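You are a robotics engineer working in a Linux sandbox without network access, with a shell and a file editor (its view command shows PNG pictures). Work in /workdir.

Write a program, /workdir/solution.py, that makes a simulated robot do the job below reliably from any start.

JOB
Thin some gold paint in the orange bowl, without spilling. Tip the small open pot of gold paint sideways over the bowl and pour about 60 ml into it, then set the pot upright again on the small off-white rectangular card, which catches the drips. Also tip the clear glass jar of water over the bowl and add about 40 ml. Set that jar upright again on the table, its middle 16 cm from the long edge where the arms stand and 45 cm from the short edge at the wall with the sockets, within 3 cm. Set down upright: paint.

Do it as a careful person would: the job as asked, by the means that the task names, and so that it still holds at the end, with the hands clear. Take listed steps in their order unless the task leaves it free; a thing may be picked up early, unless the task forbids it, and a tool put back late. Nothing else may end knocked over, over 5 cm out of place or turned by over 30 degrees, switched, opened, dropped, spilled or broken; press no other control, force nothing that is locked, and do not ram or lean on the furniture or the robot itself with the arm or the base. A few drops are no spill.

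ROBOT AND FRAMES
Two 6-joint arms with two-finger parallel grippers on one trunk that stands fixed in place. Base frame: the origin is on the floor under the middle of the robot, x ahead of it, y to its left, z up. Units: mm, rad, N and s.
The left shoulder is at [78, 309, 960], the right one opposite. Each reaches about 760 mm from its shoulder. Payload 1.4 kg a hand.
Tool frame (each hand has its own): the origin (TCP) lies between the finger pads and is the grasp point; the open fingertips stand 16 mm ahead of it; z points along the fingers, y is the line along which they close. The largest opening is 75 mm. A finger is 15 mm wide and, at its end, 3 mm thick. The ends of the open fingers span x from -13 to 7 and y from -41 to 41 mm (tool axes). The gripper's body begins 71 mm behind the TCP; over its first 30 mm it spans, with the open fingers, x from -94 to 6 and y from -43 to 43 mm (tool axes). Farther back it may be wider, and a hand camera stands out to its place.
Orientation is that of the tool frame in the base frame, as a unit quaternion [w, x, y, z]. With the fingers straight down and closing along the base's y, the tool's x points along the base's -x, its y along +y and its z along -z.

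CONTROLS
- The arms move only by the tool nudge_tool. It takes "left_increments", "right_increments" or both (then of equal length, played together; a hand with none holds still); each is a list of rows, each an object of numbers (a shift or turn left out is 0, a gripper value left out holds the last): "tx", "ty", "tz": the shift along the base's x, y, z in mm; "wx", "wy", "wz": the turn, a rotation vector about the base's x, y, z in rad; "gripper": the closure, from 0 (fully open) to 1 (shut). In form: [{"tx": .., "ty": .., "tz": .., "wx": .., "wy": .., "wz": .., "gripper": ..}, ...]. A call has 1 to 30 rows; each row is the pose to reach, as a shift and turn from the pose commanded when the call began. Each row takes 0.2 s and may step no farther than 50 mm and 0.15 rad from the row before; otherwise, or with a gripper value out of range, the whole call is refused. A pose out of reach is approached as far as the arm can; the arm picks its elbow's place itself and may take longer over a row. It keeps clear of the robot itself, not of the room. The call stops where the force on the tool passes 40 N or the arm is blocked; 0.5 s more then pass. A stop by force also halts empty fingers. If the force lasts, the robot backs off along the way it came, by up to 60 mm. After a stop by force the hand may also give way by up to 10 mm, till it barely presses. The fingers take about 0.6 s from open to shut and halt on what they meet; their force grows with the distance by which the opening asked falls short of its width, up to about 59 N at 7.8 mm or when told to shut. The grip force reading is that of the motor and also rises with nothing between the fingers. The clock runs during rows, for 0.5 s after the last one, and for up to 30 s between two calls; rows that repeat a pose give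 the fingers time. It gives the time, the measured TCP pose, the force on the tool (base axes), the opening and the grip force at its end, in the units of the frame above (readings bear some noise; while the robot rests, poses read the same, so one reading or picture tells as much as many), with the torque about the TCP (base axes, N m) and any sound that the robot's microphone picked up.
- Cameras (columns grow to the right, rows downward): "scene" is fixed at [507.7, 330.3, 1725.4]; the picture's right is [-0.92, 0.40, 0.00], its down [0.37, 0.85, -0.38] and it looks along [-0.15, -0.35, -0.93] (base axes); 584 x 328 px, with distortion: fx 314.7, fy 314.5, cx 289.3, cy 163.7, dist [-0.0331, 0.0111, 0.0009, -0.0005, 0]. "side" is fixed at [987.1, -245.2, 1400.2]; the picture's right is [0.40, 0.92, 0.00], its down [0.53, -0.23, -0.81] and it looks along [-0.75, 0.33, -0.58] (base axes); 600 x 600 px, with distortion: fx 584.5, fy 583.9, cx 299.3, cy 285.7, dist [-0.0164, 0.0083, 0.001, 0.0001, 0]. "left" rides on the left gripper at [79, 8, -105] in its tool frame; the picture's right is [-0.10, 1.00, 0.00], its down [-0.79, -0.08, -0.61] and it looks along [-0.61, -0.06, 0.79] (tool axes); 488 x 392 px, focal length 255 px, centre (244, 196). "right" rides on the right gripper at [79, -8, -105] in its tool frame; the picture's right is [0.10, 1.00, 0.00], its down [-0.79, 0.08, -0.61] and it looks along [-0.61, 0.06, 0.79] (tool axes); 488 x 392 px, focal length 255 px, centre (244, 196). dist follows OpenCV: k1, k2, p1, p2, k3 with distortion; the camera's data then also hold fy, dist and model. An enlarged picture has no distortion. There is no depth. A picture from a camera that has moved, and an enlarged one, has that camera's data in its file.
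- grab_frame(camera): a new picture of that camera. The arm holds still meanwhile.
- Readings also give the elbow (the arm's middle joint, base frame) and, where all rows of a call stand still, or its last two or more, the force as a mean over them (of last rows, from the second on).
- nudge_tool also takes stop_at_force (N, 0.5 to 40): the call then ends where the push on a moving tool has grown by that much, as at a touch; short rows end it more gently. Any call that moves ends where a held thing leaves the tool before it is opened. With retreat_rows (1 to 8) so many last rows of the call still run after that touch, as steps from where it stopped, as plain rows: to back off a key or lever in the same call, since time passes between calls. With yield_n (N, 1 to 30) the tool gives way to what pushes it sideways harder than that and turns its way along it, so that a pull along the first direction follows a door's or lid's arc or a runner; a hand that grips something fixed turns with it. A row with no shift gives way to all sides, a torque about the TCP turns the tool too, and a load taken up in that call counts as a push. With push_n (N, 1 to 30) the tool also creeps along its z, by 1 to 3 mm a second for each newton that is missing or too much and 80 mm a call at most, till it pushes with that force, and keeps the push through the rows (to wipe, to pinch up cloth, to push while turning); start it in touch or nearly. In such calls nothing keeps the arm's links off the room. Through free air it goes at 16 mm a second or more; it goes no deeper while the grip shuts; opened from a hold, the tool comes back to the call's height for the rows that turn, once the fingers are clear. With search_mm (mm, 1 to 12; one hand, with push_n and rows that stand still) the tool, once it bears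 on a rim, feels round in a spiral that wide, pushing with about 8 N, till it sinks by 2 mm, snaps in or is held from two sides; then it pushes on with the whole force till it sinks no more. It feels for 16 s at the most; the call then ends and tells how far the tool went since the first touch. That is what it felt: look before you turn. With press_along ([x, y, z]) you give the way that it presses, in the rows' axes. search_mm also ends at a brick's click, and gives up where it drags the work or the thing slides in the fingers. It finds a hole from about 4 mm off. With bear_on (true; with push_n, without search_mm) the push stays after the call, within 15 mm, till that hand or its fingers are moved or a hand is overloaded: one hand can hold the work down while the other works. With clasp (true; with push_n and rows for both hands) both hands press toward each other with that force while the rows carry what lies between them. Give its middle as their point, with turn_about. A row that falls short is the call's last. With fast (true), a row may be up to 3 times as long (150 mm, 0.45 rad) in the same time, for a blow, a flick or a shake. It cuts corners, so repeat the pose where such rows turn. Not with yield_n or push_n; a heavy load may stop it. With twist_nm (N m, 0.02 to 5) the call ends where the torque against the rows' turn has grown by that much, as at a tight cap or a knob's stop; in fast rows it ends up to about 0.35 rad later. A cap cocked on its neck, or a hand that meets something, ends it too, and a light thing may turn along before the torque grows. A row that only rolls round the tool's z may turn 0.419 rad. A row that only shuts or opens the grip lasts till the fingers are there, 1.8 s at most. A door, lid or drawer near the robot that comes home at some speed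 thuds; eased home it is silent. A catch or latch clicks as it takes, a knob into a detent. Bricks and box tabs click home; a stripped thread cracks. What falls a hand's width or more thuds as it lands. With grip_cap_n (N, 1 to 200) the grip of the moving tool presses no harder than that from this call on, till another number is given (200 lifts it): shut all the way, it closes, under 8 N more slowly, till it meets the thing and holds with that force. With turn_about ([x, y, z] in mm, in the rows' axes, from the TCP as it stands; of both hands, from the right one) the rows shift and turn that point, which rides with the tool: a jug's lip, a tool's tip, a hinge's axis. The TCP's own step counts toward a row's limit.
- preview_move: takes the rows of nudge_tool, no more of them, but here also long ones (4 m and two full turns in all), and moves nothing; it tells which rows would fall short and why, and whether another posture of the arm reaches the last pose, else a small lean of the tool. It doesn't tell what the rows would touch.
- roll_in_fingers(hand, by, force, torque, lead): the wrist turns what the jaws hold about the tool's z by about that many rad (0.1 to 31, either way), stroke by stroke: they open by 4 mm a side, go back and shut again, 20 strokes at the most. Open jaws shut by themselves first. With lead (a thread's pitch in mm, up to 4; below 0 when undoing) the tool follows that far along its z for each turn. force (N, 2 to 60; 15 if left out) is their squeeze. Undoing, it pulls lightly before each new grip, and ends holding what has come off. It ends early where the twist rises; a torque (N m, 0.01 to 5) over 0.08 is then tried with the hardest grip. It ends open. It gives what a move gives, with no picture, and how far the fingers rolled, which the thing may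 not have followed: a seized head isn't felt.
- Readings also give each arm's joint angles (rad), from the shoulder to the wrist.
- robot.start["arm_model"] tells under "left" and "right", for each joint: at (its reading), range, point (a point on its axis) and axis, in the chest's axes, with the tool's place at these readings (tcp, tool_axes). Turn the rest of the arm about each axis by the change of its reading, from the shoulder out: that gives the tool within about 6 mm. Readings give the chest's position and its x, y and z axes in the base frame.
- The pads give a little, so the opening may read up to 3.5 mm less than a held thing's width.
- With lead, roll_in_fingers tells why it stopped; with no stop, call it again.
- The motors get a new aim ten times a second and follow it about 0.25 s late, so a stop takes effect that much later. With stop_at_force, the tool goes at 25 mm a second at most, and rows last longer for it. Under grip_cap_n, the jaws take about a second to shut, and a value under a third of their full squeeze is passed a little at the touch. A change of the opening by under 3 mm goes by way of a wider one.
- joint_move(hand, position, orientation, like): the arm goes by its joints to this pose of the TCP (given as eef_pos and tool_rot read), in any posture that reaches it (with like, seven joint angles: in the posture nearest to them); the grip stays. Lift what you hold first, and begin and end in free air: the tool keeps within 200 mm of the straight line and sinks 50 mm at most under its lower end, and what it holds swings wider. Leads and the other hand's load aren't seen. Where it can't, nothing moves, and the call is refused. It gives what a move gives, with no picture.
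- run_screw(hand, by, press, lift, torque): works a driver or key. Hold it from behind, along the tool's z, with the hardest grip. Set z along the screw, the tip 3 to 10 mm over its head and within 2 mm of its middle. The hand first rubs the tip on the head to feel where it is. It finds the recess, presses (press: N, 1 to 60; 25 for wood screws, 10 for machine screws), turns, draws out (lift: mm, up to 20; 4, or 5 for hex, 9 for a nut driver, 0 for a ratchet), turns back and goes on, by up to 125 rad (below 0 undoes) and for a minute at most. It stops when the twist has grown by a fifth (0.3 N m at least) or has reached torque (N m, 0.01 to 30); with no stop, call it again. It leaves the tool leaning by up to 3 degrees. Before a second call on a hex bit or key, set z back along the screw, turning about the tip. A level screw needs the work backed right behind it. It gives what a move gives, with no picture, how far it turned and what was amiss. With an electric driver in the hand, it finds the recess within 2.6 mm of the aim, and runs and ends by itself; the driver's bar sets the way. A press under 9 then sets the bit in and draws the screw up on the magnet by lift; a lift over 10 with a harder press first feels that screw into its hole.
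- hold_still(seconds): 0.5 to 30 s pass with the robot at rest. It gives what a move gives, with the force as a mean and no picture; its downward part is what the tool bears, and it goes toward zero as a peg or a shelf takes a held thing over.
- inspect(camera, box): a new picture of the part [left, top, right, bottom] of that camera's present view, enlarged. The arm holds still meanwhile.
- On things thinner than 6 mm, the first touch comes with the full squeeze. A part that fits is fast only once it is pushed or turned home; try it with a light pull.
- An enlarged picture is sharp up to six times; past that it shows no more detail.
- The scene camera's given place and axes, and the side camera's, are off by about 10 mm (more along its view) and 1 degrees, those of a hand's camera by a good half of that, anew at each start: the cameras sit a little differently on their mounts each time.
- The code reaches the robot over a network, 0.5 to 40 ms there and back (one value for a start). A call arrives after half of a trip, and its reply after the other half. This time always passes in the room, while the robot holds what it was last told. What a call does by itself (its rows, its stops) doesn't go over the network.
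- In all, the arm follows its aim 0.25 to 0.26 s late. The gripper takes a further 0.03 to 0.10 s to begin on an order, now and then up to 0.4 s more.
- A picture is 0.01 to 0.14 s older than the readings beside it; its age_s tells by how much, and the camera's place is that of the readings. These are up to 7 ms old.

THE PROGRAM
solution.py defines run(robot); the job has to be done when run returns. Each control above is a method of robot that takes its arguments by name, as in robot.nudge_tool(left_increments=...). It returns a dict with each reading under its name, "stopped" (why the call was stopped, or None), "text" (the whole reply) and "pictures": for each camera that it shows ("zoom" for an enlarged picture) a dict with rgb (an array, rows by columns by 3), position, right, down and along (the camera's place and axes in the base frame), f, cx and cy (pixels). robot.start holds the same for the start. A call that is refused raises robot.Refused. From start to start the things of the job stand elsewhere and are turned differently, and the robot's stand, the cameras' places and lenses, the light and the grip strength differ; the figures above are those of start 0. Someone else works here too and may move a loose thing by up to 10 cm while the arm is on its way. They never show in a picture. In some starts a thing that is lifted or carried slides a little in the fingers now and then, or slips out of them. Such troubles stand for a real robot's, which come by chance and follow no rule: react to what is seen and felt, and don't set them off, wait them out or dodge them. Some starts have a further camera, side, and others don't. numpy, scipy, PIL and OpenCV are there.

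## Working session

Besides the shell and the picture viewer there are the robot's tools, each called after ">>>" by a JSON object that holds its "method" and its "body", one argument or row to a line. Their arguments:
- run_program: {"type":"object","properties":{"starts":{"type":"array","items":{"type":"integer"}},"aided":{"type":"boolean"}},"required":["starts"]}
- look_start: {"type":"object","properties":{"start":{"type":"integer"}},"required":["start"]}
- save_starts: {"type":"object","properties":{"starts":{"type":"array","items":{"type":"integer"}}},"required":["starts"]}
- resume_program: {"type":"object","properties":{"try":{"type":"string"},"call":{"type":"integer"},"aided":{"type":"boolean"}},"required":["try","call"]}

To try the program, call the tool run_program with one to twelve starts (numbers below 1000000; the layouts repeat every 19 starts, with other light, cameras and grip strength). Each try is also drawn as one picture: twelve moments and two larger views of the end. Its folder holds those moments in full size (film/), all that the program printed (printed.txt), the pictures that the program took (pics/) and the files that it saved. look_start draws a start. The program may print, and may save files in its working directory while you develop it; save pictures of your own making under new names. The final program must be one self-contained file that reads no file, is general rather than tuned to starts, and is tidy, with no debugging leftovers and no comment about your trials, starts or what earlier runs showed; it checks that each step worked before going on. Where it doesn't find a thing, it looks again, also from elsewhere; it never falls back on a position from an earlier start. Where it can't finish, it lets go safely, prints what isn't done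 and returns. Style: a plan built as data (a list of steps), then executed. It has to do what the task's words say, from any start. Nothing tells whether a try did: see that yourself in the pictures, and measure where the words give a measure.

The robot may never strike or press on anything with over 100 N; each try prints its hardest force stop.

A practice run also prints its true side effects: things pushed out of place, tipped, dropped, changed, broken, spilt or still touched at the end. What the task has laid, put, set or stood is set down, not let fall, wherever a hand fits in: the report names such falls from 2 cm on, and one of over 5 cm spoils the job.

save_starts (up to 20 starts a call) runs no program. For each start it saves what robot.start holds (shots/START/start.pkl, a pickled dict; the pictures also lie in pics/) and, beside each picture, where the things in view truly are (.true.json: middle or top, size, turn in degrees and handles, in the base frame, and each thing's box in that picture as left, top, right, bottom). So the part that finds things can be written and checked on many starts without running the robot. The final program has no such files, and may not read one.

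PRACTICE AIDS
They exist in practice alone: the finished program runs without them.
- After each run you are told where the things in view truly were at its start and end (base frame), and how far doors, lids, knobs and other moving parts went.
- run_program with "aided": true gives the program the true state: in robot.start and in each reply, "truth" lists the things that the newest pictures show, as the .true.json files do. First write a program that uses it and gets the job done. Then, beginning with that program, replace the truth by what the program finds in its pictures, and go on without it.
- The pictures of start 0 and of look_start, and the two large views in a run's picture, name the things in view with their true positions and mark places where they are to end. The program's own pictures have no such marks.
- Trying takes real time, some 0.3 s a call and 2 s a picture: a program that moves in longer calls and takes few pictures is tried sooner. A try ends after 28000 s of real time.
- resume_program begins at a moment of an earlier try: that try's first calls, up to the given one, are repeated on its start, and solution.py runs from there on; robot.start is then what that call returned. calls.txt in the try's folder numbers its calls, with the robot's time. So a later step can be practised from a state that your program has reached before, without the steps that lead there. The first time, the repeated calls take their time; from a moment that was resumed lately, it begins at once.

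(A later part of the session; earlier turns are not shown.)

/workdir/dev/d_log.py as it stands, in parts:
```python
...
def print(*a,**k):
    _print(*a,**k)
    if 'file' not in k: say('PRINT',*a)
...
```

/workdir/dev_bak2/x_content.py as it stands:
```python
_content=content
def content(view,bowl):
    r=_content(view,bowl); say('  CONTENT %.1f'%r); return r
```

View /workdir/m.png

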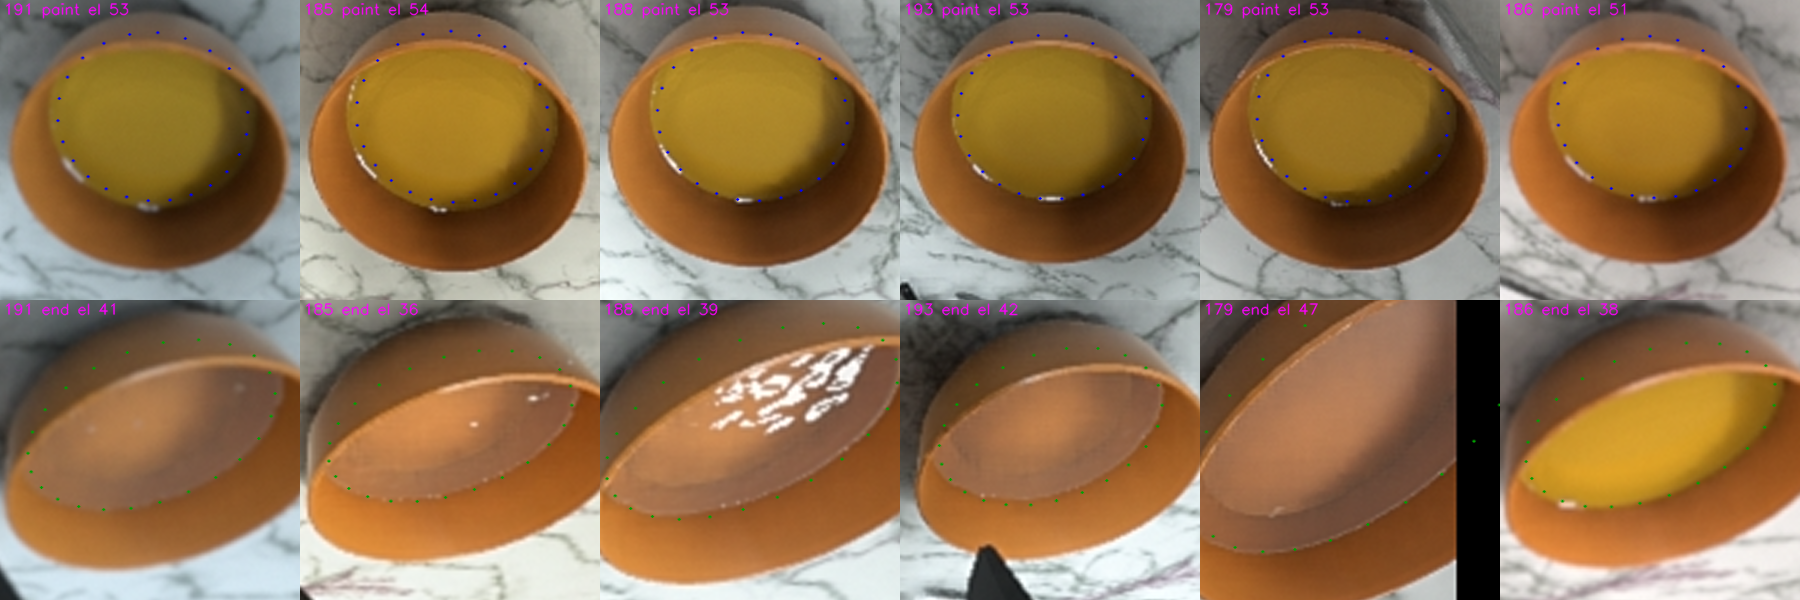

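```bash
cd /workdir/dev; cat mk.sh res.sh; for f in e5.py e6.py e7.py e8.py; do echo "=== $f"; cat $f; done; echo; cat d_log.py | head -60
```

```text
#!/bin/bash
cd /workdir/dev; cat p1_geometry.py p2_find.py p3_arm.py p4_room.py p5_job.py > core.py; cat core.py "$@" > ../solution.py; python3 -c "import core" 
#!/bin/bash
cd /workdir/dev; echo "V=dict($1)" > x_v.py; ./mk.sh x_v.py x_res.py
=== e5.py
from ed import sub
sub('p2_find.py',[
('np.mgrid[-3:16:0.2, -2:13:0.5]','np.mgrid[-3:40:0.2, -2:13:0.5]'),
('scores - 0.005 * np.hypot(drops, turns)','scores - 0.005 * np.hypot(drops, turns).clip(0, 20)'),
])
=== e6.py
from ed import sub
sub('p2_find.py',[
("""    steps = np.linalg.norm(np.gradient(blur(np.log(view.rgb + 12.0), 1.0), axis=0), axis=-1)
""","""    down, across = np.linalg.norm(np.gradient(blur(np.log(view.rgb + 12.0), 1.0), axis=(0, 1)), axis=-1)
    steps = np.maximum(down - 0.7 * across, 0)
"""),
("0.005 * np.hypot(drops, turns).clip(0, 20)","0.004 * np.hypot(drops, turns)"),
("Hoop(70, 23.5, 1.15, 0.17)","Hoop(70, 23.5, 1.15, 0.135)"),
("Hoop(89, 31.5, 1.7, 0.015)","Hoop(89, 31.5, 1.7, 0.012)"),
("def content(view, bowl):","def bowl_content(view, bowl):"),
("""class Edge(NamedTuple):""",'''def jar_content(view, held):
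    """The millilitres in the upright jar, from the line that the water draws on its wall."""
    heights = np.arange(18, 48, 0.25)
    around = unit_circle(72)
    nearness = around @ heading(bearing(view.pose.p - held.p))
    around, outward = around[abs(nearness) > 0.5], -np.sign(nearness[abs(nearness) > 0.5, None]) * [0, 1.5]
    pixels = view.project(held.apply(heights[:, None] * UP)[:, None] + JAR_BORE * around)
    shade = blur(np.log(view.rgb + 12.0), 0.6)
    inside, outside = sample(shade, pixels - outward), sample(shade, pixels + outward)
    step = np.linalg.norm(inside - outside, axis=-1)
    clutter = np.linalg.norm(inside - np.median(inside, 1, keepdims=True), axis=-1)
    return np.pi * JAR_BORE ** 2 * heights[(step / (step + 2 * clutter + 0.03)).mean(1).argmax()] / 1000


class Edge(NamedTuple):'''),
("(0, 60, 101, 330)\n","(0, 60, 101, 330)\nJAR_BORE = 32.5\n"),
])
sub('p3_arm.py',[
("ROW_TIME, ROW_SHIFT, ROW_TURN = 0.2, 47.0, 0.135","ROW_TIME, ROW_SHIFT, ROW_TURN, ROW_BEND = 0.2, 47.0, 0.135, 0.12"),
("""        aims = [self.aim]
        for joints, borne in zip(path, weights):
            last, step = aims[-1], aims[-1].offset_to(self._aim(joints, borne))
            count = 1 + int(max(np.linalg.norm(step[:3]) / self.ROW_SHIFT, np.linalg.norm(step[3:]) / self.ROW_TURN))
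""","""        bends = np.abs(np.diff([self.target, *path], axis=0))[:, :3].max(1)
        aims = [self.aim]
        for joints, borne, bend in zip(path, weights, bends):
            last, step = aims[-1], aims[-1].offset_to(self._aim(joints, borne))
            shift, turn = np.linalg.norm(step.reshape(2, 3), axis=1)
            count = 1 + int(max(shift / self.ROW_SHIFT, turn / self.ROW_TURN, bend / self.ROW_BEND))
"""),
("(vessel.height - 12) * UP","(vessel.hoop.height - 14) * UP"),
])
sub('p4_room.py',[
("""                options.append((pose, [pose], np.linalg.norm(way[:3]) / 1500 + np.linalg.norm(way[3:]) / 6))
""","""                price = np.linalg.norm(way[:3]) / 1500 + np.linalg.norm(way[3:]) / 6 + apart(pose.p, arm.foot) / 600
                options.append((pose, [pose], price))
"""),
])
sub('p5_job.py',[
("""    hold: float


PAINT = Pouring("left", POT, 60, (3.2, 2.5), lip=21, lead=12, tilt=81.2 * DEG, ml_per_tilt=2.6 / DEG, rate=8 * DEG, hold=5)
WATER = Pouring("right", JAR, 40, (3.0, 2.6), lip=32, lead=18, tilt=69.1 * DEG, ml_per_tilt=4.5 / DEG, rate=16 * DEG, hold=2)
""","""    hold: float
    gauge: Callable


"""),
("SHORTFALL, TOP_UP_LEAD = 7.0, 27.0\n","TOP_UP_LEAD = 27.0\nHIGHEST_HOLD = GRASP.p[2] + 13\n"),
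("""        if not arm.grips(arm.load.thing):
            raise Trouble(f"the {arm.load.thing.name} has slipped in the fingers")
        arm.look_at_load()
        return arm.past_load(view)
""","""        if arm.grips(arm.load.thing):
            arm.look_at_load()
        if not self.holds_well(arm):
            raise Trouble(f"the {arm.load.thing.name} has slipped in the fingers")
        return arm.past_load(view)

    @staticmethod
    def holds_well(arm):
        return arm.grips(arm.load.thing) and arm.load.pose.inverse().p[2] < HIGHEST_HOLD
"""),
('''    def gauge(self, arm):
        """The millilitres in the bowl, seen past the held vessel."""
        if BOWL not in self.room.places:
            self.hunt(BOWL)
        self.travel(arm, self.room.beside_bowl(arm))
        view = self.check_hold(arm)
        self.check_bowl(view)
        return content(view, self.room.places[BOWL])
''','''    def gauge_bowl(self, arm):
        """The millilitres in the bowl, seen past the held vessel."""
        self.travel(arm, self.room.beside_bowl(arm))
        view = self.check_hold(arm)
        return bowl_content(view, fit(view, BOWL.parts, self.room.places[BOWL], on_table(BOWL), 6).pose)

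    def gauge_jar(self, arm):
        """The millilitres in the held jar, counted below zero, so that they rise with a pour as the bowl's do."""
        view = arm.look(self.table)
        self.check_hold(arm)
        return -jar_content(view, arm.held)
'''),
("if missing > SHORTFALL:","if missing > pouring.amount / 8:"),
("""        level = self.gauge(arm)
        poured = level - self.level_before.setdefault(vessel, level)
        for _ in range(3):
            due = self.next_pour(pouring, poured)
            if due is None:
                break
            farthest = self.let_flow(arm, due)
            poured = self.gauge(arm) - self.level_before[vessel]
            self.reached[vessel] = (farthest @ arm.load.pose).tilt
        print(f"The bowl's level shows about {poured:.0f} ml from the {vessel.name}.")
        if poured < pouring.amount / 3:
            raise Trouble("too little has reached the bowl")
""","""        if BOWL not in self.room.places:
            self.hunt(BOWL)
        level = pouring.gauge(self, arm)
        poured = level - self.level_before.setdefault(vessel, level)
        for _ in range(4):
            due = self.next_pour(pouring, poured)
            if due is None:
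                print(f"The level shows about {poured:.0f} ml poured from the {vessel.name}.")
                return
            farthest = self.let_flow(arm, due)
            poured = pouring.gauge(self, arm) - self.level_before[vessel]
            self.reached[vessel] = (farthest @ arm.load.pose).tilt
        raise Trouble("too little has reached the bowl")
"""),
("""                if not arm.grips(arm.load.thing):
                    self.put_back(arm)""","""                if not self.holds_well(arm):
                    self.put_back(arm)"""),
("""PLAN = [
""","""PAINT = Pouring("left", POT, amount=60, weights=(3.2, 2.5), lip=21, lead=12, tilt=81.2 * DEG, ml_per_tilt=2.6 / DEG,
                rate=8 * DEG, hold=5, gauge=Job.gauge_bowl)
WATER = Pouring("right", JAR, amount=40, weights=(3.0, 2.6), lip=32, lead=18, tilt=69.1 * DEG, ml_per_tilt=4.5 / DEG,
                rate=16 * DEG, hold=2, gauge=Job.gauge_jar)
PLAN = [
"""),
])
sub('p1_geometry.py',[("from typing import NamedTuple","from typing import Callable, NamedTuple")])
=== e7.py
from ed import sub
sub('p1_geometry.py',[
('''The scene camera gives a top view of the veined table. Each picture from a hand is matched to
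that view, which calibrates the arms; all places are given in the frame of that view (mm, rad).
''','''The job is the list of steps in PLAN, at the end of this file. The scene camera gives a top view of
the veined table. Each picture from a hand is matched to that view, which calibrates the arms; all
places are given in the frame of that view (mm, rad). A vessel's tilt sets how much it pours, and
the liquid's level is then read to check the amount.
'''),
("""                errors.append((view.placed(view.pose.moved(offset)).on_table(spots) - meet_table(self.eye, rays)).ravel())
""","""                seen = view.placed(view.pose.moved(offset)).on_table(spots)
                errors.append((seen - meet_table(self.eye, rays)).ravel())
"""),
("""class Pose(NamedTuple):
    p:""",'''class Pose(NamedTuple):
    """A position and a rotation matrix."""
    p:'''),
("""def unit_circle(count):""",'''def vertex(three):
    """Where the parabola through three values peaks, from the middle one."""
    bend = three[0] - 2 * three[1] + three[2]
    return 0.5 * (three[0] - three[2]) / bend if bend < -1e-9 else 0.0


def unit_circle(count):'''),
('''        return np.array([0, 0, 0, *best.x[:2], 0])


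def vertex(three):
    """Where the parabola through three values peaks, from the middle one."""
    bend = three[0] - 2 * three[1] + three[2]
    return 0.5 * (three[0] - three[2]) / bend if bend < -1e-9 else 0.0
''','''        return np.array([0, 0, 0, *best.x[:2], 0])
'''),
('''    """A picture with its camera."""''','''    """A picture with its camera, and a mask of the pixels that are free of the robot's own hand."""'''),
])
sub('p2_find.py',[
("""        corners = np.array([[1, 1, 2], [-1, 1, 2], [-1, -1, 2], [1, -1, 2]]) * [self.length, self.width, self.height] / 2
""","""        reach = [self.length / 2, self.width / 2, self.height]
        corners = np.array([[1, 1, 1], [-1, 1, 1], [-1, -1, 1], [1, -1, 1]]) * reach
"""),
("""class Sighting(NamedTuple):
""",'''class Sighting(NamedTuple):
    """A thing's pose, and how well a picture bears it out."""
'''),
("""class Edge(NamedTuple):
""",'''class Edge(NamedTuple):
    """An edge of the table: a point on it, and the direction from it onto the table."""
'''),
])
s=open('p3_arm.py').read(); open('p3_arm.py','w').write('\n'+s.rstrip('\n')+'\n')
sub('p3_arm.py',[
("""        self.tool = chest @ Pose(np.array(model["tcp"]), Rotation.from_matrix(np.array(model["tool_axes"]).T).as_matrix())
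""","""        tool_axes = Rotation.from_matrix(np.array(model["tool_axes"]).T).as_matrix()
        self.tool = chest @ Pose(np.array(model["tcp"]), tool_axes)
"""),
("""        paces = 20 * np.array([at(part).offset_to(at(part + 0.05)) for part in (0, 0.5, 0.95)])
        seconds = max(np.linalg.norm(paces[:, :3], axis=1).max() / speed, np.linalg.norm(paces[:, 3:], axis=1).max() / spin)
""","""        paces = 20 * np.array([at(part).offset_to(at(part + 0.05)) for part in (0, 0.5, 0.95)])
        seconds = (np.linalg.norm(paces.reshape(-1, 2, 3), axis=2) / (speed, spin)).max()
"""),
('''    """The kinematics of one arm, in the base frame."""''','''    """The kinematics of one arm's six moving joints, in the base frame."""'''),
("""    def margin(self, joints):
""",'''    def margin(self, joints):
        """How far the joints are from their ends, at the least."""
'''),
("""    def loosen(self, side, angle):
""",'''    def loosen(self, side, angle):
        """Allow for an arm's offsets to have changed, as they do with posture and load."""
'''),
("""    def _true(self, pose, state):
""",'''    def _true(self, pose, state):
        """Where on the map a pose that is read at the hand truly lies, by this state of the calibration."""
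'''),
("""    def bear(self, weight):
""",'''    def bear(self, weight):
        """Stay in place, allowing for this weight in the hand from now on."""
'''),
])
sub('p4_room.py',[
("""    HAND = np.array([[0, 39""","""    # Balls that cover the hand, each a centre in the tool's frame and a radius; the last one is the camera.
    HAND = np.array([[0, 39"""),
("""    BEAM_EDGE, BEAM_ROOM""","""    # The beam that carries the arms: x and z of its upper front edge, and the room that the camera needs there.
    BEAM_EDGE, BEAM_ROOM"""),
("""def backed(pose, distance):
""",'''def backed(pose, distance):
    """The tool's pose drawn back along its fingers."""
'''),
("""def standing(place, azimuth, height=0.0):
""",'''def standing(place, azimuth, height=0.0):
    """The pose of an upright vessel, turned to the azimuth from which the hand takes it."""
'''),
])
sub('p5_job.py',[
('''    """How a vessel is poured: its lip's radius and lead past the bowl's middle, and the tilt that gives the amount."""
    side: str
    vessel: Thing
    amount: float
    weights: tuple
    lip: float
    lead: float
    tilt: float
    ml_per_tilt: float
    rate: float
    hold: float
    gauge: Callable
''','''    """How a vessel is poured."""
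    side: str
    vessel: Thing
    amount: float       # ml
    weights: tuple      # N, before and after the pour
    lip: float          # the mouth's radius
    lead: float         # how far the lip is held past the bowl's middle
    tilt: float         # the tilt that lets the amount out
    ml_per_tilt: float
    rate: float         # rad/s of tipping
    hold: float         # s at the full tilt
    gauge: Callable     # reads a level, in ml, that rises by what is poured
'''),
('''"""Tip over the bowl in one go, so that the stream leaves the lip cleanly, and back. Gives the hand's last pose."""''',
 '''"""Tip in one go, so that the stream leaves the lip cleanly, and back. Gives the hand's farthest pose."""'''),
("""        missing = (min(pouring.amount - poured, pouring.amount / 2) + (pouring.tilt - reached) * pouring.ml_per_tilt) / 2
""","""        by_level = min(pouring.amount - poured, pouring.amount / 2)
        by_tilt = (pouring.tilt - reached) * pouring.ml_per_tilt
        missing = (by_level + by_tilt) / 2
"""),
("""    def tip(self, arm, pouring, stance, start, end, rate, weight=None, rise=0.0):
""",'''    def tip(self, arm, pouring, stance, start, end, rate, weight=None, rise=0.0):
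        """Take the held vessel from one tilt to another, with its lip over the bowl."""
'''),
("""    def jar_spot(self):
""",'''    def jar_spot(self):
        """The place for the jar, measured from the table's two edges."""
'''),
("""    def survey(self):
""",'''    def survey(self):
        """Map the table, and find its long edge and the things on it."""
'''),
("""    def find_wall(self):
""",'''    def find_wall(self):
        """Find the table's short edge with the right hand's camera; two views must agree."""
'''),
("""    def pick_up(self, pouring):
""",'''    def pick_up(self, pouring):
        """Take the vessel from the side, watching it on the way, unless it is held already."""
'''),
("""    def pour(self, pouring):
""",'''    def pour(self, pouring):
        """Pour, read the level, and top up while too much is missing."""
'''),
("""    def set_down(self, pouring, support):
""",'''    def set_down(self, pouring, support):
        """Stand the vessel on the support, or without one on the jar's spot, and look where it has come to stand."""
'''),
('''    """Run a step. Tells whether it has worked."""
    try:
        step(job, *arguments)
        return True
    except (Trouble, job.robot.Refused) as trouble:
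''','''    """Run a step. Tells whether it has worked; a picture or a pose that defeats the sums counts as trouble too."""
    try:
        step(job, *arguments)
        return True
    except (Trouble, job.robot.Refused, ArithmeticError, LookupError, ValueError, cv2.error) as trouble:
'''),
])
=== e8.py
from ed import sub
sub('p5_job.py',[
("""        self.doubted = {}
        self.taken_from = {}
        self.level_before = {}
        self.reached = {}

    # looking
""","""        self.doubted = {}           # by thing: the place at which a low view last missed it
        self.taken_from = {}        # by vessel: where it first stood
        self.level_before = {}      # by vessel: its gauge's reading before the pour
        self.reached = {}           # by vessel: the farthest tilt so far

    # moving and looking
"""),
("""        for _ in range(4):
            due = self.next_pour(pouring, poured)
            if due is None:
                print(f"The level shows about {poured:.0f} ml poured from the {vessel.name}.")
                return
""","""        for _ in range(3):
            due = self.next_pour(pouring, poured)
            if due is None:
                break
"""),
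("""        raise Trouble("too little has reached the bowl")
""","""        print(f"The level shows about {poured:.0f} ml poured from the {vessel.name}.")
        if poured < pouring.amount / 2:
            raise Trouble("too little has reached the bowl")
"""),
("Run a step. Tells whether it has worked; a picture or a pose that defeats the sums counts as trouble too.",
 "Run a step and tell whether it has worked. A computation that fails on its data counts as a failed step."),
])



# ======== development logging (not part of the final program)
import pickle, time, traceback, sys
np.set_printoptions(precision=1,suppress=True,linewidth=200)
LOG=[]; MOVES=[]; OUT=open('log.txt','w'); T0=time.time(); CUR={}
def say(*a): print('%4d %5.1f'%(time.time()-T0,CUR.get('t',0)),*a,file=OUT,flush=True)
def keep(tag,view,a=None,**k):
    LOG.append(dict(tag=tag,t=CUR.get('t'),view=dict(vars(view),pose=tuple(view.pose),free=np.packbits(view.free)),tool=None if a is None else tuple(a.pose),
        side=None if a is None else a.side,load=None if a is None or a.load is None else (a.load.thing.name,tuple(a.load.pose)),gap=None if a is None else a.read('finger_gap'),
        places={t.name:tuple(p) for t,p in CUR['job'].room.places.items()},truth=CUR.get('truth'),**k))
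_print=print
def print(*a,**k):
    _print(*a,**k)
    if 'file' not in k: say('PRINT',*a)
class Spy:
    def __init__(s,r): s._r=r; s.start=r.start; s.Refused=r.Refused
    def __getattr__(s,n):
        f=getattr(s._r,n)
        def g(**k):
            r=f(**k); CUR['t']=r.get('time_s',CUR.get('t',0)); CUR['truth']=r.get('truth')
            if r.get('stopped'): say('STOPPED',n,r['stopped'],repr(r['text'][-400:]))
            if 'heard' in r['text'] or 'sound' in r['text']: say('SOUND',[l for l in r['text'].split('\n') if 'heard' in l or 'sound' in l])
            return r
        return g
def wrap(cls,name,after=None,before=None):
    f=getattr(cls,name)
    def g(self,*a,**k):
        if before: before(self,*a,**k)
        r=f(self,*a,**k)
        if after: after(self,r,*a,**k)
        return r
    setattr(cls,name,g)
def caller():
    return '>'.join(f.name for f in traceback.extract_stack() if hasattr(Job,f.name))
def after_look(a,v,table):
    keep(caller(),v,a,n=a.placed_views); tr=[(t['centre'],t['tilt']) for t in (CUR.get('truth') or []) if a.load is not None and t['name']=={POT:'poster paint jar',JAR:'rinsing jar'}[a.load.thing]]
    ves='' if a.load is None else a.pose@a.load.pose
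    say('look',len(LOG)-1,caller(),a.placed_views,a.knows_fingertips,'gap',a.read('finger_gap'),*([] if a.load is None else ['ves',ves.apply(a.load.thing.height/2*UP),round(np.arccos(min(1,ves.R[2,2]))/DEG,1),tr]))
def after_follow(a,r,path,weight=None):
    MOVES.append(dict(side=a.side,path=np.array(path),trim=a.trim.copy(),weight=a.weight,got=a.joints,sag=a.chain.sag(a.joints,1.0),force=a.read('force'),held=a.load is not None,who=caller()))
    e=a.chain.forward(a.target).offset_to(a.chain.forward(a.joints)); R=a.chain.forward(a.target).R
    say('  move',a.side[0],len(path),a.pose.p.round(),'err',e[:3],'lat %.1f'%(e[:3]@R[:,1]),e[3:]/DEG,'F',a.read('force'),a.read('finger_gap'))
wrap(Arm,'look',after_look); wrap(Arm,'follow_joints',after_follow)
wrap(Arm,'grip',lambda a,r,c:say('  grip',c,a.read('finger_gap'),a.read('grasp_force'),a.pose.p))
wrap(Job,'scene',lambda j,r:keep('top',r))
wrap(Job,'hunt',None,lambda j,t:say('HUNT',t.name))
wrap(Job,'note',lambda j,r,v,t:say('note',{t.name:p.p[:2] for t,p in j.room.places.items()}))
_fit=fit
def fit(view,parts,pose,freedoms,reach):
    r=_fit(view,parts,pose,freedoms,reach); who=caller()
    if 'note' not in who: say('  fit',who.split('>')[-1],[t.name for t in THINGS if t.parts==parts],reach,r.pose.p-pose.p,round(float(r.score),2))
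    return r
wrap(Job,'let_flow',lambda j,r,a,p:say('  POURED',p.vessel.name,'asked %.1f got %.1f'%(p.tilt/DEG,j.reached[p.vessel]/DEG)))
_slide=slide
def slide(view,hoop,held,pads):
    r=_slide(view,hoop,held,pads); d=held.inverse()@r; a=[a for a in CUR['job'].arms.values() if a.load][0]
    keep('rim',view,a,mount=tuple(a.mount)); say('  SLIDE drop %.1f turn %.1f'%(-(d.apply(pads)-pads)[2],-rotation_vector(d.R)[1]/DEG),'tilt %.1f'%((a.pose@r).tilt/DEG),'z %.1f'%(a.pose@r).apply(a.load.thing.height/2*UP)[2]); return r
wrap(Job,'recover',None,lambda j:say('RECOVER'))
wrap(Room,'grasp_azimuth',lambda r,az,a,v,p,g:say('  azimuth',round(az/DEG),'radial',round(bearing(p-a.foot)/DEG)))
```

```bash
cd /workdir/runs; for s in 185 186; do echo == $s; awk '{printf "%s:%s:%s ", $1,$2,substr($4,1,4)} END {print ""}' 043_start$s/calls.txt; done; ls | awk -F_ '{print $1}' | uniq -c | tr '\n' ' '
```

```text
== 185
1:5.0:nudg 2:9.8:nudg 3:9.8:grab 4:9.8:insp 5:9.9:insp 6:9.9:insp 7:9.9:insp 8:9.9:insp 9:9.9:insp 10:9.9:insp 11:9.9:insp 12:9.9:insp 13:27.0:grab 14:30.8:nudg 15:30.8:grab 16:33.8:nudg 17:33.8:grab 18:36.5:nudg 19:42.1:nudg 20:42.1:grab 21:45.8:nudg 22:45.8:grab 23:50.1:nudg 24:50.1:grab 25:53.1:nudg 26:53.1:grab 27:55.5:nudg 28:55.5:grab 29:58.2:nudg 30:59.5:nudg 31:59.5:grab 32:60.5:insp 33:61.9:nudg 34:64.0:nudg 35:64.0:grab 36:64.9:insp 37:66.6:nudg 38:66.6:grab 39:67.6:insp 40:69.9:nudg 41:73.2:nudg 42:73.2:grab 43:74.2:insp 44:76.0:nudg 45:80.5:nudg 46:86.0:hold 47:88.2:nudg 48:90.7:hold 49:93.6:nudg 50:97.1:hold 51:99.6:nudg 52:99.6:grab 53:100.6:insp 54:103.9:nudg 55:107.2:nudg 56:107.2:grab 57:108.2:insp 58:110.0:nudg 59:114.3:nudg 60:119.8:hold 61:121.8:nudg 62:124.3:hold 63:127.2:nudg 64:130.7:hold 65:133.4:nudg 66:133.4:grab 67:134.3:insp 68:137.0:nudg 69:137.0:grab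 70:138.0:insp 71:140.9:nudg 72:140.9:grab 73:141.8:insp 74:143.5:nudg 75:145.0:nudg 76:146.3:nudg 77:148.1:nudg 78:150.8:nudg 79:153.4:nudg 80:153.4:grab 81:158.9:nudg 82:164.6:nudg 83:164.6:grab 84:168.1:nudg 85:168.1:grab 86:173.0:nudg 87:173.0:grab 88:176.2:nudg 89:176.2:grab 90:179.3:nudg 91:179.3:grab 92:181.9:nudg 93:183.2:nudg 94:183.2:grab 95:184.2:insp 96:185.6:nudg 97:187.7:nudg 98:187.7:grab 99:188.7:insp 100:188.8:grab 101:189.8:insp 102:193.1:nudg 103:196.4:nudg 104:196.4:grab 105:197.3:insp 106:199.1:nudg 107:200.8:nudg 108:202.6:nudg 109:205.1:hold 110:208.0:nudg 111:211.5:hold 112:211.5:grab 113:212.4:insp 114:216.4:nudg 115:216.4:grab 116:217.4:insp 117:219.2:nudg 118:220.5:nudg 119:221.8:nudg 120:222.9:nudg 121:225.6:nudg 122:228.7:nudg 123:228.7:grab 124:233.5:nudg 
== 186
1:3.3:nudg 2:7.4:nudg 3:7.4:grab 4:7.5:insp 5:7.5:insp 6:7.5:insp 7:7.5:insp 8:7.5:insp 9:7.6:insp 10:7.6:insp 11:7.6:insp 12:7.6:insp 13:24.4:grab 14:27.8:nudg 15:27.8:grab 16:30.4:nudg 17:30.4:grab 18:33.2:nudg 19:40.0:nudg 20:41.4:nudg 21:41.4:grab 22:44.6:nudg 23:44.6:grab 24:49.2:nudg 25:49.2:grab 26:52.2:nudg 27:52.3:grab 28:54.8:nudg 29:54.8:grab 30:57.6:nudg 31:58.9:nudg 32:58.9:grab 33:59.9:insp 34:61.3:nudg 35:63.5:nudg 36:63.5:grab 37:64.5:insp 38:66.4:nudg 39:66.5:grab 40:67.6:insp 41:71.5:nudg 42:74.9:nudg 43:74.9:grab 44:75.8:insp 45:77.6:nudg 46:82.2:nudg 47:87.8:hold 48:89.9:nudg 49:92.4:hold 50:95.4:nudg 51:98.9:hold 52:102.2:nudg 53:102.2:grab 54:103.1:insp 55:108.1:nudg 56:108.1:grab 57:109.1:insp 58:112.1:nudg 59:112.1:grab 60:112.1:insp 61:112.2:insp 62:112.2:insp 63:112.2:insp 64:112.2:insp 65:112.2:insp 66:112.3:insp 67:112.3:insp 68:112.3:insp 69:123.2:nudg 70:123.2:grab 71:124.2:insp 72:127.1:nudg 73:127.1:grab 74:128.0:insp 75:129.9:nudg 76:131.4:nudg 77:132.8:nudg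 78:134.1:nudg 79:136.8:nudg 80:139.7:nudg 81:139.7:grab 82:145.2:nudg 83:149.8:nudg 84:149.9:grab 85:154.2:nudg 86:154.2:grab 87:158.2:nudg 88:158.2:grab 89:161.2:nudg 90:161.3:grab 91:164.0:nudg 92:164.0:grab 93:167.0:nudg 94:168.3:nudg 95:168.3:grab 96:169.3:insp 97:170.8:nudg 98:172.9:nudg 99:172.9:grab 100:173.9:insp 101:174.0:grab 102:174.9:insp 103:177.9:nudg 104:181.2:nudg 105:181.2:grab 106:182.3:insp 107:184.1:nudg 108:185.9:nudg 109:187.8:nudg 110:190.3:hold 111:193.3:nudg 112:196.8:hold 113:196.8:grab 114:197.9:insp 115:201.1:nudg 116:201.1:grab 117:202.1:insp 118:203.6:nudg 119:205.0:nudg 120:206.3:nudg 121:207.7:nudg 122:210.4:nudg 123:213.7:nudg 124:213.8:grab 125:218.1:nudg 
      1 002       1 003       3 005       1 006       1 007      12 008       4 009       6 010       6 011       6 012       6 013       8 014       6 015       5 016       6 017       6 018       6 019       4 020       4 021      10 022       9 023       1 024       4 025       1 026       1 027       1 028       1 029       1 030       1 031       1 032       1 033       1 034       1 035       1 036       1 037       1 038       1 039      10 040       8 041      10 042       9 043 
```

```bash
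cd /workdir/dev; ls x_* d_* 2>/dev/null; echo; for f in x_res.py x_v.py; do echo "=== $f"; cat $f; done; ls -t x_*.py | head -5; sed -n 60,120p d_log.py
```

```text
d_log.py
x_base.py
x_collect.py
x_content.py
x_dry.py
x_exp1.py
x_moved.py
x_moved2.py
x_probe.py
x_res.py
x_rim.py
x_table.py
x_under.py
x_v.py
x_watch.py
x_which.py

=== x_res.py

import pickle, types
def restore(robot,start):
    st=pickle.load(open(f'/workdir/runs/025_start{start}/state.pkl','rb'))
    fake=types.SimpleNamespace(start=st['start'])
    job=Job(fake); job.robot=robot
    vars(job.calibration).update(st['cal'])
    job.table=TableMap.__new__(TableMap); vars(job.table).update(st['table'])
    job.room.places={t:Pose(*st['places'][t.name]) for t in THINGS if t.name in st['places']}
    job.room.front,job.room.wall=Edge(*st['front']),Edge(*st['wall'])
    arm=job.arms['right']; arm.robot=robot; arm.reply=robot.start; arm.aim=Pose(*st['aim']); arm.target=st['target']; arm.trim=st['trim']; arm.weight=st['weight']
    arm.load=Load(JAR,Pose(*st['load'])); arm.placed_views=9; arm.knows_fingertips=True
    return job,arm,st
def run(robot):
    job,arm,st=restore(robot,V['start']); stance=st['stance']; P=WATER._replace(lead=V.get('lead',WATER.lead),tilt=V.get('T',WATER.tilt/DEG)*DEG)
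    if V.get('table'): job.room.places[BOWL]=job.room.places[BOWL].shifted(np.array([-60,-130,0.]))
    job.hold_upright(arm); arm.trim*=0; arm.wait(1); g0=job.gauge_jar(arm); print('before %.1f'%-g0)
    def aim(arm,pouring):
        job.travel(arm,job.room.tipped(arm,pouring,stance,0)); arm.make_up_lag(0.5); job.tip(arm,pouring,stance,0,LOOK_TILT,18*DEG); job.check_hold(arm); return stance
    job.aim_at_bowl=aim
    cut=job.cut_flow
    def cut_flow(*a):
        if V.get('peek'): robot.grab_frame(camera='side')
        t0=arm.reply['time_s']; got=arm.held.tilt; cut(*a); print('got %.1f back %.1f'%(got/DEG,arm.reply['time_s']-t0))
    job.cut_flow=cut_flow
    for due in [P]+[P.topped_up(t) for t in V.get('more',[])]:
        job.let_flow(arm,due); print('expected %.1f gauge %.1f'%(job.expected[JAR],job.gauge_jar(arm)-g0))
    if not V.get('table'):
        arm.go(job.room.tipped(arm,P,stance,LOOK_TILT),speed=60); robot.grab_frame(camera='right')
=== x_v.py
V=dict(start=44,peek=1,more=[46,54])
x_table.py
x_v.py
x_res.py
x_base.py
x_moved2.py
wrap(Room,'grasp_azimuth',lambda r,az,a,v,p,g:say('  azimuth',round(az/DEG),'radial',round(bearing(p-a.foot)/DEG)))
wrap(Room,'stance',lambda r,s,a,*k:say('  stance',np.array(s)/DEG,'radial',round(bearing(r.places[BOWL].p-a.foot)/DEG)))
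_init=Job.__init__
def init(self,robot): CUR['job']=self; _init(self,robot)
Job.__init__=init
_run=run
def run(robot):
    try: _run(Spy(robot))
    except BaseException: say(traceback.format_exc()); print(traceback.format_exc()[-300:])
    finally:
        j=CUR['job']; say('END',None if j.room.wall is None else j.jar_spot(),'scale %.3f'%j.calibration.scale,j.lean/DEG,{t.name:p.p[:2] for t,p in j.room.places.items()})
        pickle.dump(LOG,open('log.pkl','wb')); pickle.dump(MOVES,open('moves.pkl','wb'))
```

```bash
cd /workdir/dev; for f in x_table.py x_content.py x_which.py; do echo "=== $f"; cat $f; done
```

```text
=== x_table.py

_pour=Job.pour
def pour(self,pouring):
    self.pick_up(pouring); real=self.room.places[BOWL]; other=BOWL._replace(name='real bowl'); self.room.places[other]=real
    d=self.taken_from[JAR]-real.p; d[2]=0
    self.room.places[BOWL]=real.shifted(135*d/np.linalg.norm(d)); Job.check_bowl=lambda *a:None
    _pour(self,pouring); print('expected %.1f before %.1f'%(self.expected[JAR],-self.level_before[JAR]))
PLAN=[PLAN[0],PLAN[7],PLAN[8],('pour',pour,WATER)]
=== x_content.py
_content=bowl_content
def bowl_content(view,bowl):
    r=_content(view,bowl); say('  CONTENT %.1f'%r); return r
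_jcontent=jar_content
def jar_content(view,held):
    r=_jcontent(view,held); say('  CONTENT jar %.1f'%r,'tilt %.1f'%(held.tilt/DEG)); return r
=== x_which.py
LAYOUTS={0: [372.0, -78.0], 1: [535.0, -65.0], 2: [396.0, -10.0], 3: [514.0, -149.0], 4: [472.0, -87.0], 5: [433.0, -28.0], 6: [487.0, -78.0], 7: [351.0, -91.0], 8: [325.0, -58.0], 9: [469.0, -35.0], 10: [455.0, -57.0], 11: [482.0, -56.0], 12: [499.0, 17.0], 13: [421.0, -65.0], 14: [441.0, 29.0], 15: [512.0, -87.0], 16: [570.0, -58.0], 17: [460.0, -16.0], 18: [604.0, -28.0]}
def layout(robot):
    c=[t['centre'] for t in robot.start['truth'] if t['name']=='bead bowl'][0]
    return min(LAYOUTS,key=lambda n:np.hypot(LAYOUTS[n][0]-c[0],LAYOUTS[n][1]-c[1]))
```

```bash
cd /workdir/dev; cat > x_dump.py <<'E'
import numpy as np
def run(robot):
    s=robot.start; p=np.array(s['left_eef_pos'])
    goal=np.array([400.,330.,980.]); shift=goal-p; up=np.array([0,0,shift[2]])
    row=lambda t,w=(0,0,0):dict(zip(('tx','ty','tz','wx','wy','wz'),map(float,[*t,*w])))
    robot.nudge_tool(left_increments=[row(up*k/6) for k in range(1,7)]+[row(up+(shift-up)*k/22) for k in range(1,23)])
    w,x,y,z=s['left_tool_rot']; fwd=np.array([2*(x*z+w*y),2*(y*z-w*x)]); az=np.arctan2(fwd[1],fwd[0])
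    for aside in (60,-60,75,-75,45,-45,90,-90,30,-30):
        a=az+np.radians(aside); axis=np.array([-np.sin(a),np.cos(a),0])
        rows=[row((0,0,0),axis*np.radians(118)*k/28) for k in range(1,29)]
        t=robot.preview_move(left_increments=rows)['text']
        if 'short' not in t.replace('no row falls short','').replace('none falls short','') : break
        last=t
    else: print(last); return
    r=robot.nudge_tool(left_increments=rows); robot.hold_still(seconds=30); r=robot.hold_still(seconds=20)
    print(aside,r['left_finger_gap'],t[-80:])
E
cp x_dump.py ../solution.py
```

```text
(no output)
```

>>> {"method": "resume_program", "body": {
  "try": "043_start191",
  "call": 52
}}

```text
start 191: the program ran to its end; ended at 110 s after 11 calls; force stops 0; side effects: paint jar is still touched; picture: runs/044_start191/film.png
truly, at the start (base frame, mm): poster paint jar middle [568.0, 73.0, 793.0], turned 158.0 degrees; bead bowl middle [535.0, -65.0, 775.0], turned 96.0 degrees; cardboard gift tag middle [574.0, 214.0, 751.0], turned 110.0 degrees; rinsing jar middle [410.0, -217.0, 795.0], turned 32.0 degrees; craft table front top [495.0, 70.0, 750.0], turned -90.0 degrees; lid middle [430.0, 220.0, 757.0], turned -90.0 degrees
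truly, at the end (base frame, mm): poster paint jar middle [398.0, 326.0, 984.0], turned 110.0 degrees; bead bowl middle [535.0, -65.0, 775.0], turned 96.0 degrees; cardboard gift tag middle [574.0, 214.0, 751.0], turned 110.0 degrees; rinsing jar middle [410.0, -217.0, 795.0], turned 32.0 degrees; craft table front top [495.0, 70.0, 750.0], turned -90.0 degrees; lid middle [430.0, 220.0, 757.0], turned -90.0 degrees
truly, parts that move: glue gun trigger turns from 0 (shut) to 16 (open) degrees: -0 at the start, -0 to -0 on the way, -0 at the end; glue gun stand turns from 0 (shut) to 135 (open) degrees: -0 at the start, -0 to -0 on the way, -0 at the end
left hand would fall short: row 28 (row 28: joint 6 at its end (1 is at the shoulder); short by 2.0 mm and 0.105 rad; no clear posture reaches the last pose from here; it does with the tool turned by [-0.035, 0.105, 0.244] rad about the base axes)
```

```bash
cd /workdir/dev; sed -i 's/np.radians(118)/np.radians(110)/; s/\[400.,330.,980.\]/[440.,330.,960.]/' x_dump.py; sed -i "s/if 'short' not in t.replace.*/if 'would fall short' not in t: break/" x_dump.py; cp x_dump.py ../solution.py
```

```text
(no output)
```

>>> {"method": "resume_program", "body": {
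  "try": "043_start191",
  "call": 52
}}

```text
start 191: the program ran to its end; ended at 167 s after 14 calls; force stops 0; side effects: paint jar tipped; spilled 40 ml or g; paint jar is still touched; something was spilt; picture: runs/045_start191/film.png
truly, at the start (base frame, mm): poster paint jar middle [568.0, 73.0, 793.0], turned 158.0 degrees; bead bowl middle [535.0, -65.0, 775.0], turned 96.0 degrees; cardboard gift tag middle [574.0, 214.0, 751.0], turned 110.0 degrees; rinsing jar middle [410.0, -217.0, 795.0], turned 32.0 degrees; craft table front top [495.0, 70.0, 750.0], turned -90.0 degrees; lid middle [430.0, 220.0, 757.0], turned -90.0 degrees
truly, at the end (base frame, mm): poster paint jar middle [438.0, 328.0, 974.0], turned 172.0 degrees; bead bowl middle [535.0, -65.0, 775.0], turned 96.0 degrees; cardboard gift tag middle [574.0, 214.0, 751.0], turned 110.0 degrees; rinsing jar middle [410.0, -217.0, 795.0], turned 32.0 degrees; craft table front top [495.0, 70.0, 750.0], turned -90.0 degrees; lid middle [430.0, 220.0, 757.0], turned -90.0 degrees; cream board disc middle [802.0, 355.0, 751.0], turned -90.0 degrees
truly, parts that move: glue gun stand turns from 0 (shut) to 135 (open) degrees: -0 at the start, -0 to -0 on the way, -0 at the end; glue gun trigger turns from 0 (shut) to 16 (open) degrees: -0 at the start, -0 to -0 on the way, -0 at the end
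-30 57.2 every row is in reach
```

>>> {"method": "resume_program", "body": {
  "try": "043_start191",
  "call": 38
}}

```text
start 191: the program crashed; ended at 91 s after 5 calls; force stops 0; side effects: paint jar tipped; spilled 107 ml or g; paint jar is still touched; something was spilt; picture: runs/046_start191/film.png
truly, at the start (base frame, mm): poster paint jar middle [568.0, 73.0, 793.0], turned 158.0 degrees; bead bowl middle [535.0, -65.0, 775.0], turned 96.0 degrees; cardboard gift tag middle [574.0, 214.0, 751.0], turned 110.0 degrees; rinsing jar middle [410.0, -217.0, 795.0], turned 32.0 degrees; craft table front top [495.0, 70.0, 750.0], turned -90.0 degrees; lid middle [430.0, 220.0, 757.0], turned -90.0 degrees
truly, at the end (base frame, mm): poster paint jar middle [445.0, 333.0, 968.0], turned 171.0 degrees; bead bowl middle [535.0, -65.0, 775.0], turned 96.0 degrees; cardboard gift tag middle [574.0, 214.0, 751.0], turned 110.0 degrees; rinsing jar middle [410.0, -217.0, 795.0], turned 32.0 degrees; craft table front top [495.0, 70.0, 750.0], turned -90.0 degrees; lid middle [430.0, 220.0, 757.0], turned -90.0 degrees; cream board disc middle [802.0, 355.0, 751.0], turned -90.0 degrees; plain cardboard petal middle [704.0, 575.0, 751.0], turned -76.0 degrees
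truly, parts that move: glue gun trigger turns from 0 (shut) to 16 (open) degrees: -0 at the start, -0 to -0 on the way, -0 at the end; glue gun stand turns from 0 (shut) to 135 (open) degrees: -0 at the start, -0 to -0 on the way, -0 at the end
Traceback (most recent call last):
  File "solution.py", line 15, in run
    r=robot.nudge_tool(left_increments=rows); robot.hold_still(seconds=30); r=robot.hold_still(seconds=20)
                                              ~~~~~~~~~~~~~~~~^^^^^^^^^^^^
Refused: the controller broke the call off; the robot may have moved
```

>>> {"method": "resume_program", "body": {
  "try": "043_start185",
  "call": 65
}}

```text
start 185: the program ran to its end; ended at 197 s after 6 calls; force stops 0; side effects: paint jar tipped; spilled 34 ml or g; paint jar is still touched; something was spilt; picture: runs/047_start185/film.png
truly, at the start (base frame, mm): poster paint jar middle [428.0, 214.0, 793.0], turned -33.0 degrees; bead bowl middle [441.0, 29.0, 775.0], turned -14.0 degrees; cardboard gift tag middle [474.0, 327.0, 751.0], turned 62.0 degrees; rinsing jar middle [322.0, -144.0, 795.0], turned 113.0 degrees; craft table front top [395.0, 120.0, 750.0], turned -90.0 degrees; lid middle [330.0, 270.0, 757.0], turned -90.0 degrees
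truly, at the end (base frame, mm): poster paint jar middle [453.0, 332.0, 957.0], turned 31.0 degrees; bead bowl middle [441.0, 29.0, 775.0], turned -14.0 degrees; cardboard gift tag middle [474.0, 327.0, 751.0], turned 62.0 degrees; rinsing jar middle [322.0, -144.0, 795.0], turned 113.0 degrees; craft table front top [395.0, 120.0, 750.0], turned -90.0 degrees; lid middle [330.0, 270.0, 757.0], turned -90.0 degrees; cream board disc middle [702.0, 405.0, 751.0], turned -90.0 degrees; socket switch middle [602.0, -608.0, 920.0], turned to 0.0 degrees (shut 0.0, open 16.0); scalloped mirror petal middle [758.0, 216.0, 766.0], turned -90.0 degrees; narrow mirror petal middle [756.0, 190.0, 757.0], turned -90.0 degrees; plain cardboard petal middle [604.0, 625.0, 751.0], turned -76.0 degrees; scalloped mirror petal middle [772.0, 203.0, 761.0], turned -90.0 degrees; crushed mirror petal middle [774.0, 144.0, 769.0], turned -90.0 degrees
truly, parts that move: glue gun trigger turns from 0 (shut) to 16 (open) degrees: -0 at the start, -0 to -0 on the way, -0 at the end; glue gun stand turns from 0 (shut) to 135 (open) degrees: -0 at the start, -0 to -0 on the way, -0 at the end; socket switch turns from 0 (shut) to 16 (open) degrees: 0 at the start, 0 to 0 on the way, 0 at the end
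-60 57.5 every row is in reach
```

>>> {"method": "resume_program", "body": {
  "try": "043_start185",
  "call": 51
}}

```text
start 185: the program ran to its end; ended at 163 s after 6 calls; force stops 0; side effects: paint jar tipped; spilled 48 ml or g; paint jar is still touched; something was spilt; picture: runs/048_start185/film.png
truly, at the start (base frame, mm): poster paint jar middle [428.0, 214.0, 793.0], turned -33.0 degrees; bead bowl middle [441.0, 29.0, 775.0], turned -14.0 degrees; cardboard gift tag middle [474.0, 327.0, 751.0], turned 62.0 degrees; rinsing jar middle [322.0, -144.0, 795.0], turned 113.0 degrees; craft table front top [395.0, 120.0, 750.0], turned -90.0 degrees; lid middle [330.0, 270.0, 757.0], turned -90.0 degrees
truly, at the end (base frame, mm): poster paint jar middle [449.0, 327.0, 951.0], turned -9.0 degrees; bead bowl middle [441.0, 29.0, 775.0], turned -14.0 degrees; cardboard gift tag middle [474.0, 327.0, 751.0], turned 62.0 degrees; rinsing jar middle [322.0, -144.0, 795.0], turned 113.0 degrees; craft table front top [395.0, 120.0, 750.0], turned -90.0 degrees; lid middle [330.0, 270.0, 757.0], turned -90.0 degrees; cream board disc middle [702.0, 405.0, 751.0], turned -90.0 degrees; socket switch middle [602.0, -608.0, 920.0], turned to 0.0 degrees (shut 0.0, open 16.0); scalloped mirror petal middle [758.0, 216.0, 766.0], turned -90.0 degrees; narrow mirror petal middle [756.0, 190.0, 757.0], turned -90.0 degrees; plain cardboard petal middle [604.0, 625.0, 751.0], turned -76.0 degrees; scalloped mirror petal middle [772.0, 203.0, 761.0], turned -90.0 degrees; crushed mirror petal middle [774.0, 144.0, 769.0], turned -90.0 degrees
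truly, parts that move: glue gun trigger turns from 0 (shut) to 16 (open) degrees: -0 at the start, -0 to -0 on the way, -0 at the end; glue gun stand turns from 0 (shut) to 135 (open) degrees: -0 at the start, -0 to -0 on the way, -0 at the end; socket switch turns from 0 (shut) to 16 (open) degrees: 0 at the start, 0 to 0 on the way, 0 at the end
-60 57.3 every row is in reach
```

>>> {"method": "resume_program", "body": {
  "try": "043_start193",
  "call": 52
}}

```text
start 193: the program ran to its end; ended at 171 s after 6 calls; force stops 0; side effects: paint jar tipped; spilled 45 ml or g; paint jar is still touched; something was spilt; picture: runs/049_start193/film.png
truly, at the start (base frame, mm): poster paint jar middle [504.0, 88.0, 793.0], turned 29.0 degrees; bead bowl middle [514.0, -149.0, 775.0], turned 27.0 degrees; cardboard gift tag middle [543.0, 256.0, 751.0], turned 110.0 degrees; rinsing jar middle [382.0, -245.0, 795.0], turned -88.0 degrees; craft table front top [445.0, 20.0, 750.0], turned -90.0 degrees; lid middle [380.0, 170.0, 757.0], turned -90.0 degrees
truly, at the end (base frame, mm): poster paint jar middle [436.0, 330.0, 962.0], turned 7.0 degrees; bead bowl middle [514.0, -149.0, 775.0], turned 27.0 degrees; cardboard gift tag middle [543.0, 256.0, 751.0], turned 110.0 degrees; rinsing jar middle [382.0, -245.0, 795.0], turned -88.0 degrees; craft table front top [445.0, 20.0, 750.0], turned -90.0 degrees; lid middle [380.0, 170.0, 757.0], turned -90.0 degrees; plain cardboard petal middle [654.0, 525.0, 751.0], turned -76.0 degrees; cream board disc middle [752.0, 305.0, 751.0], turned -90.0 degrees; mirror tray middle [640.0, 662.0, 759.0], turned -87.0 degrees
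truly, parts that move: glue gun trigger turns from 0 (shut) to 16 (open) degrees: -0 at the start, -0 to -0 on the way, -0 at the end; glue gun stand turns from 0 (shut) to 135 (open) degrees: -0 at the start, -0 to -0 on the way, -0 at the end; socket switch turns from 0 (shut) to 16 (open) degrees: 0 at the start, 0 to 0 on the way, 0 at the end
-60 58.5 every row is in reach
```

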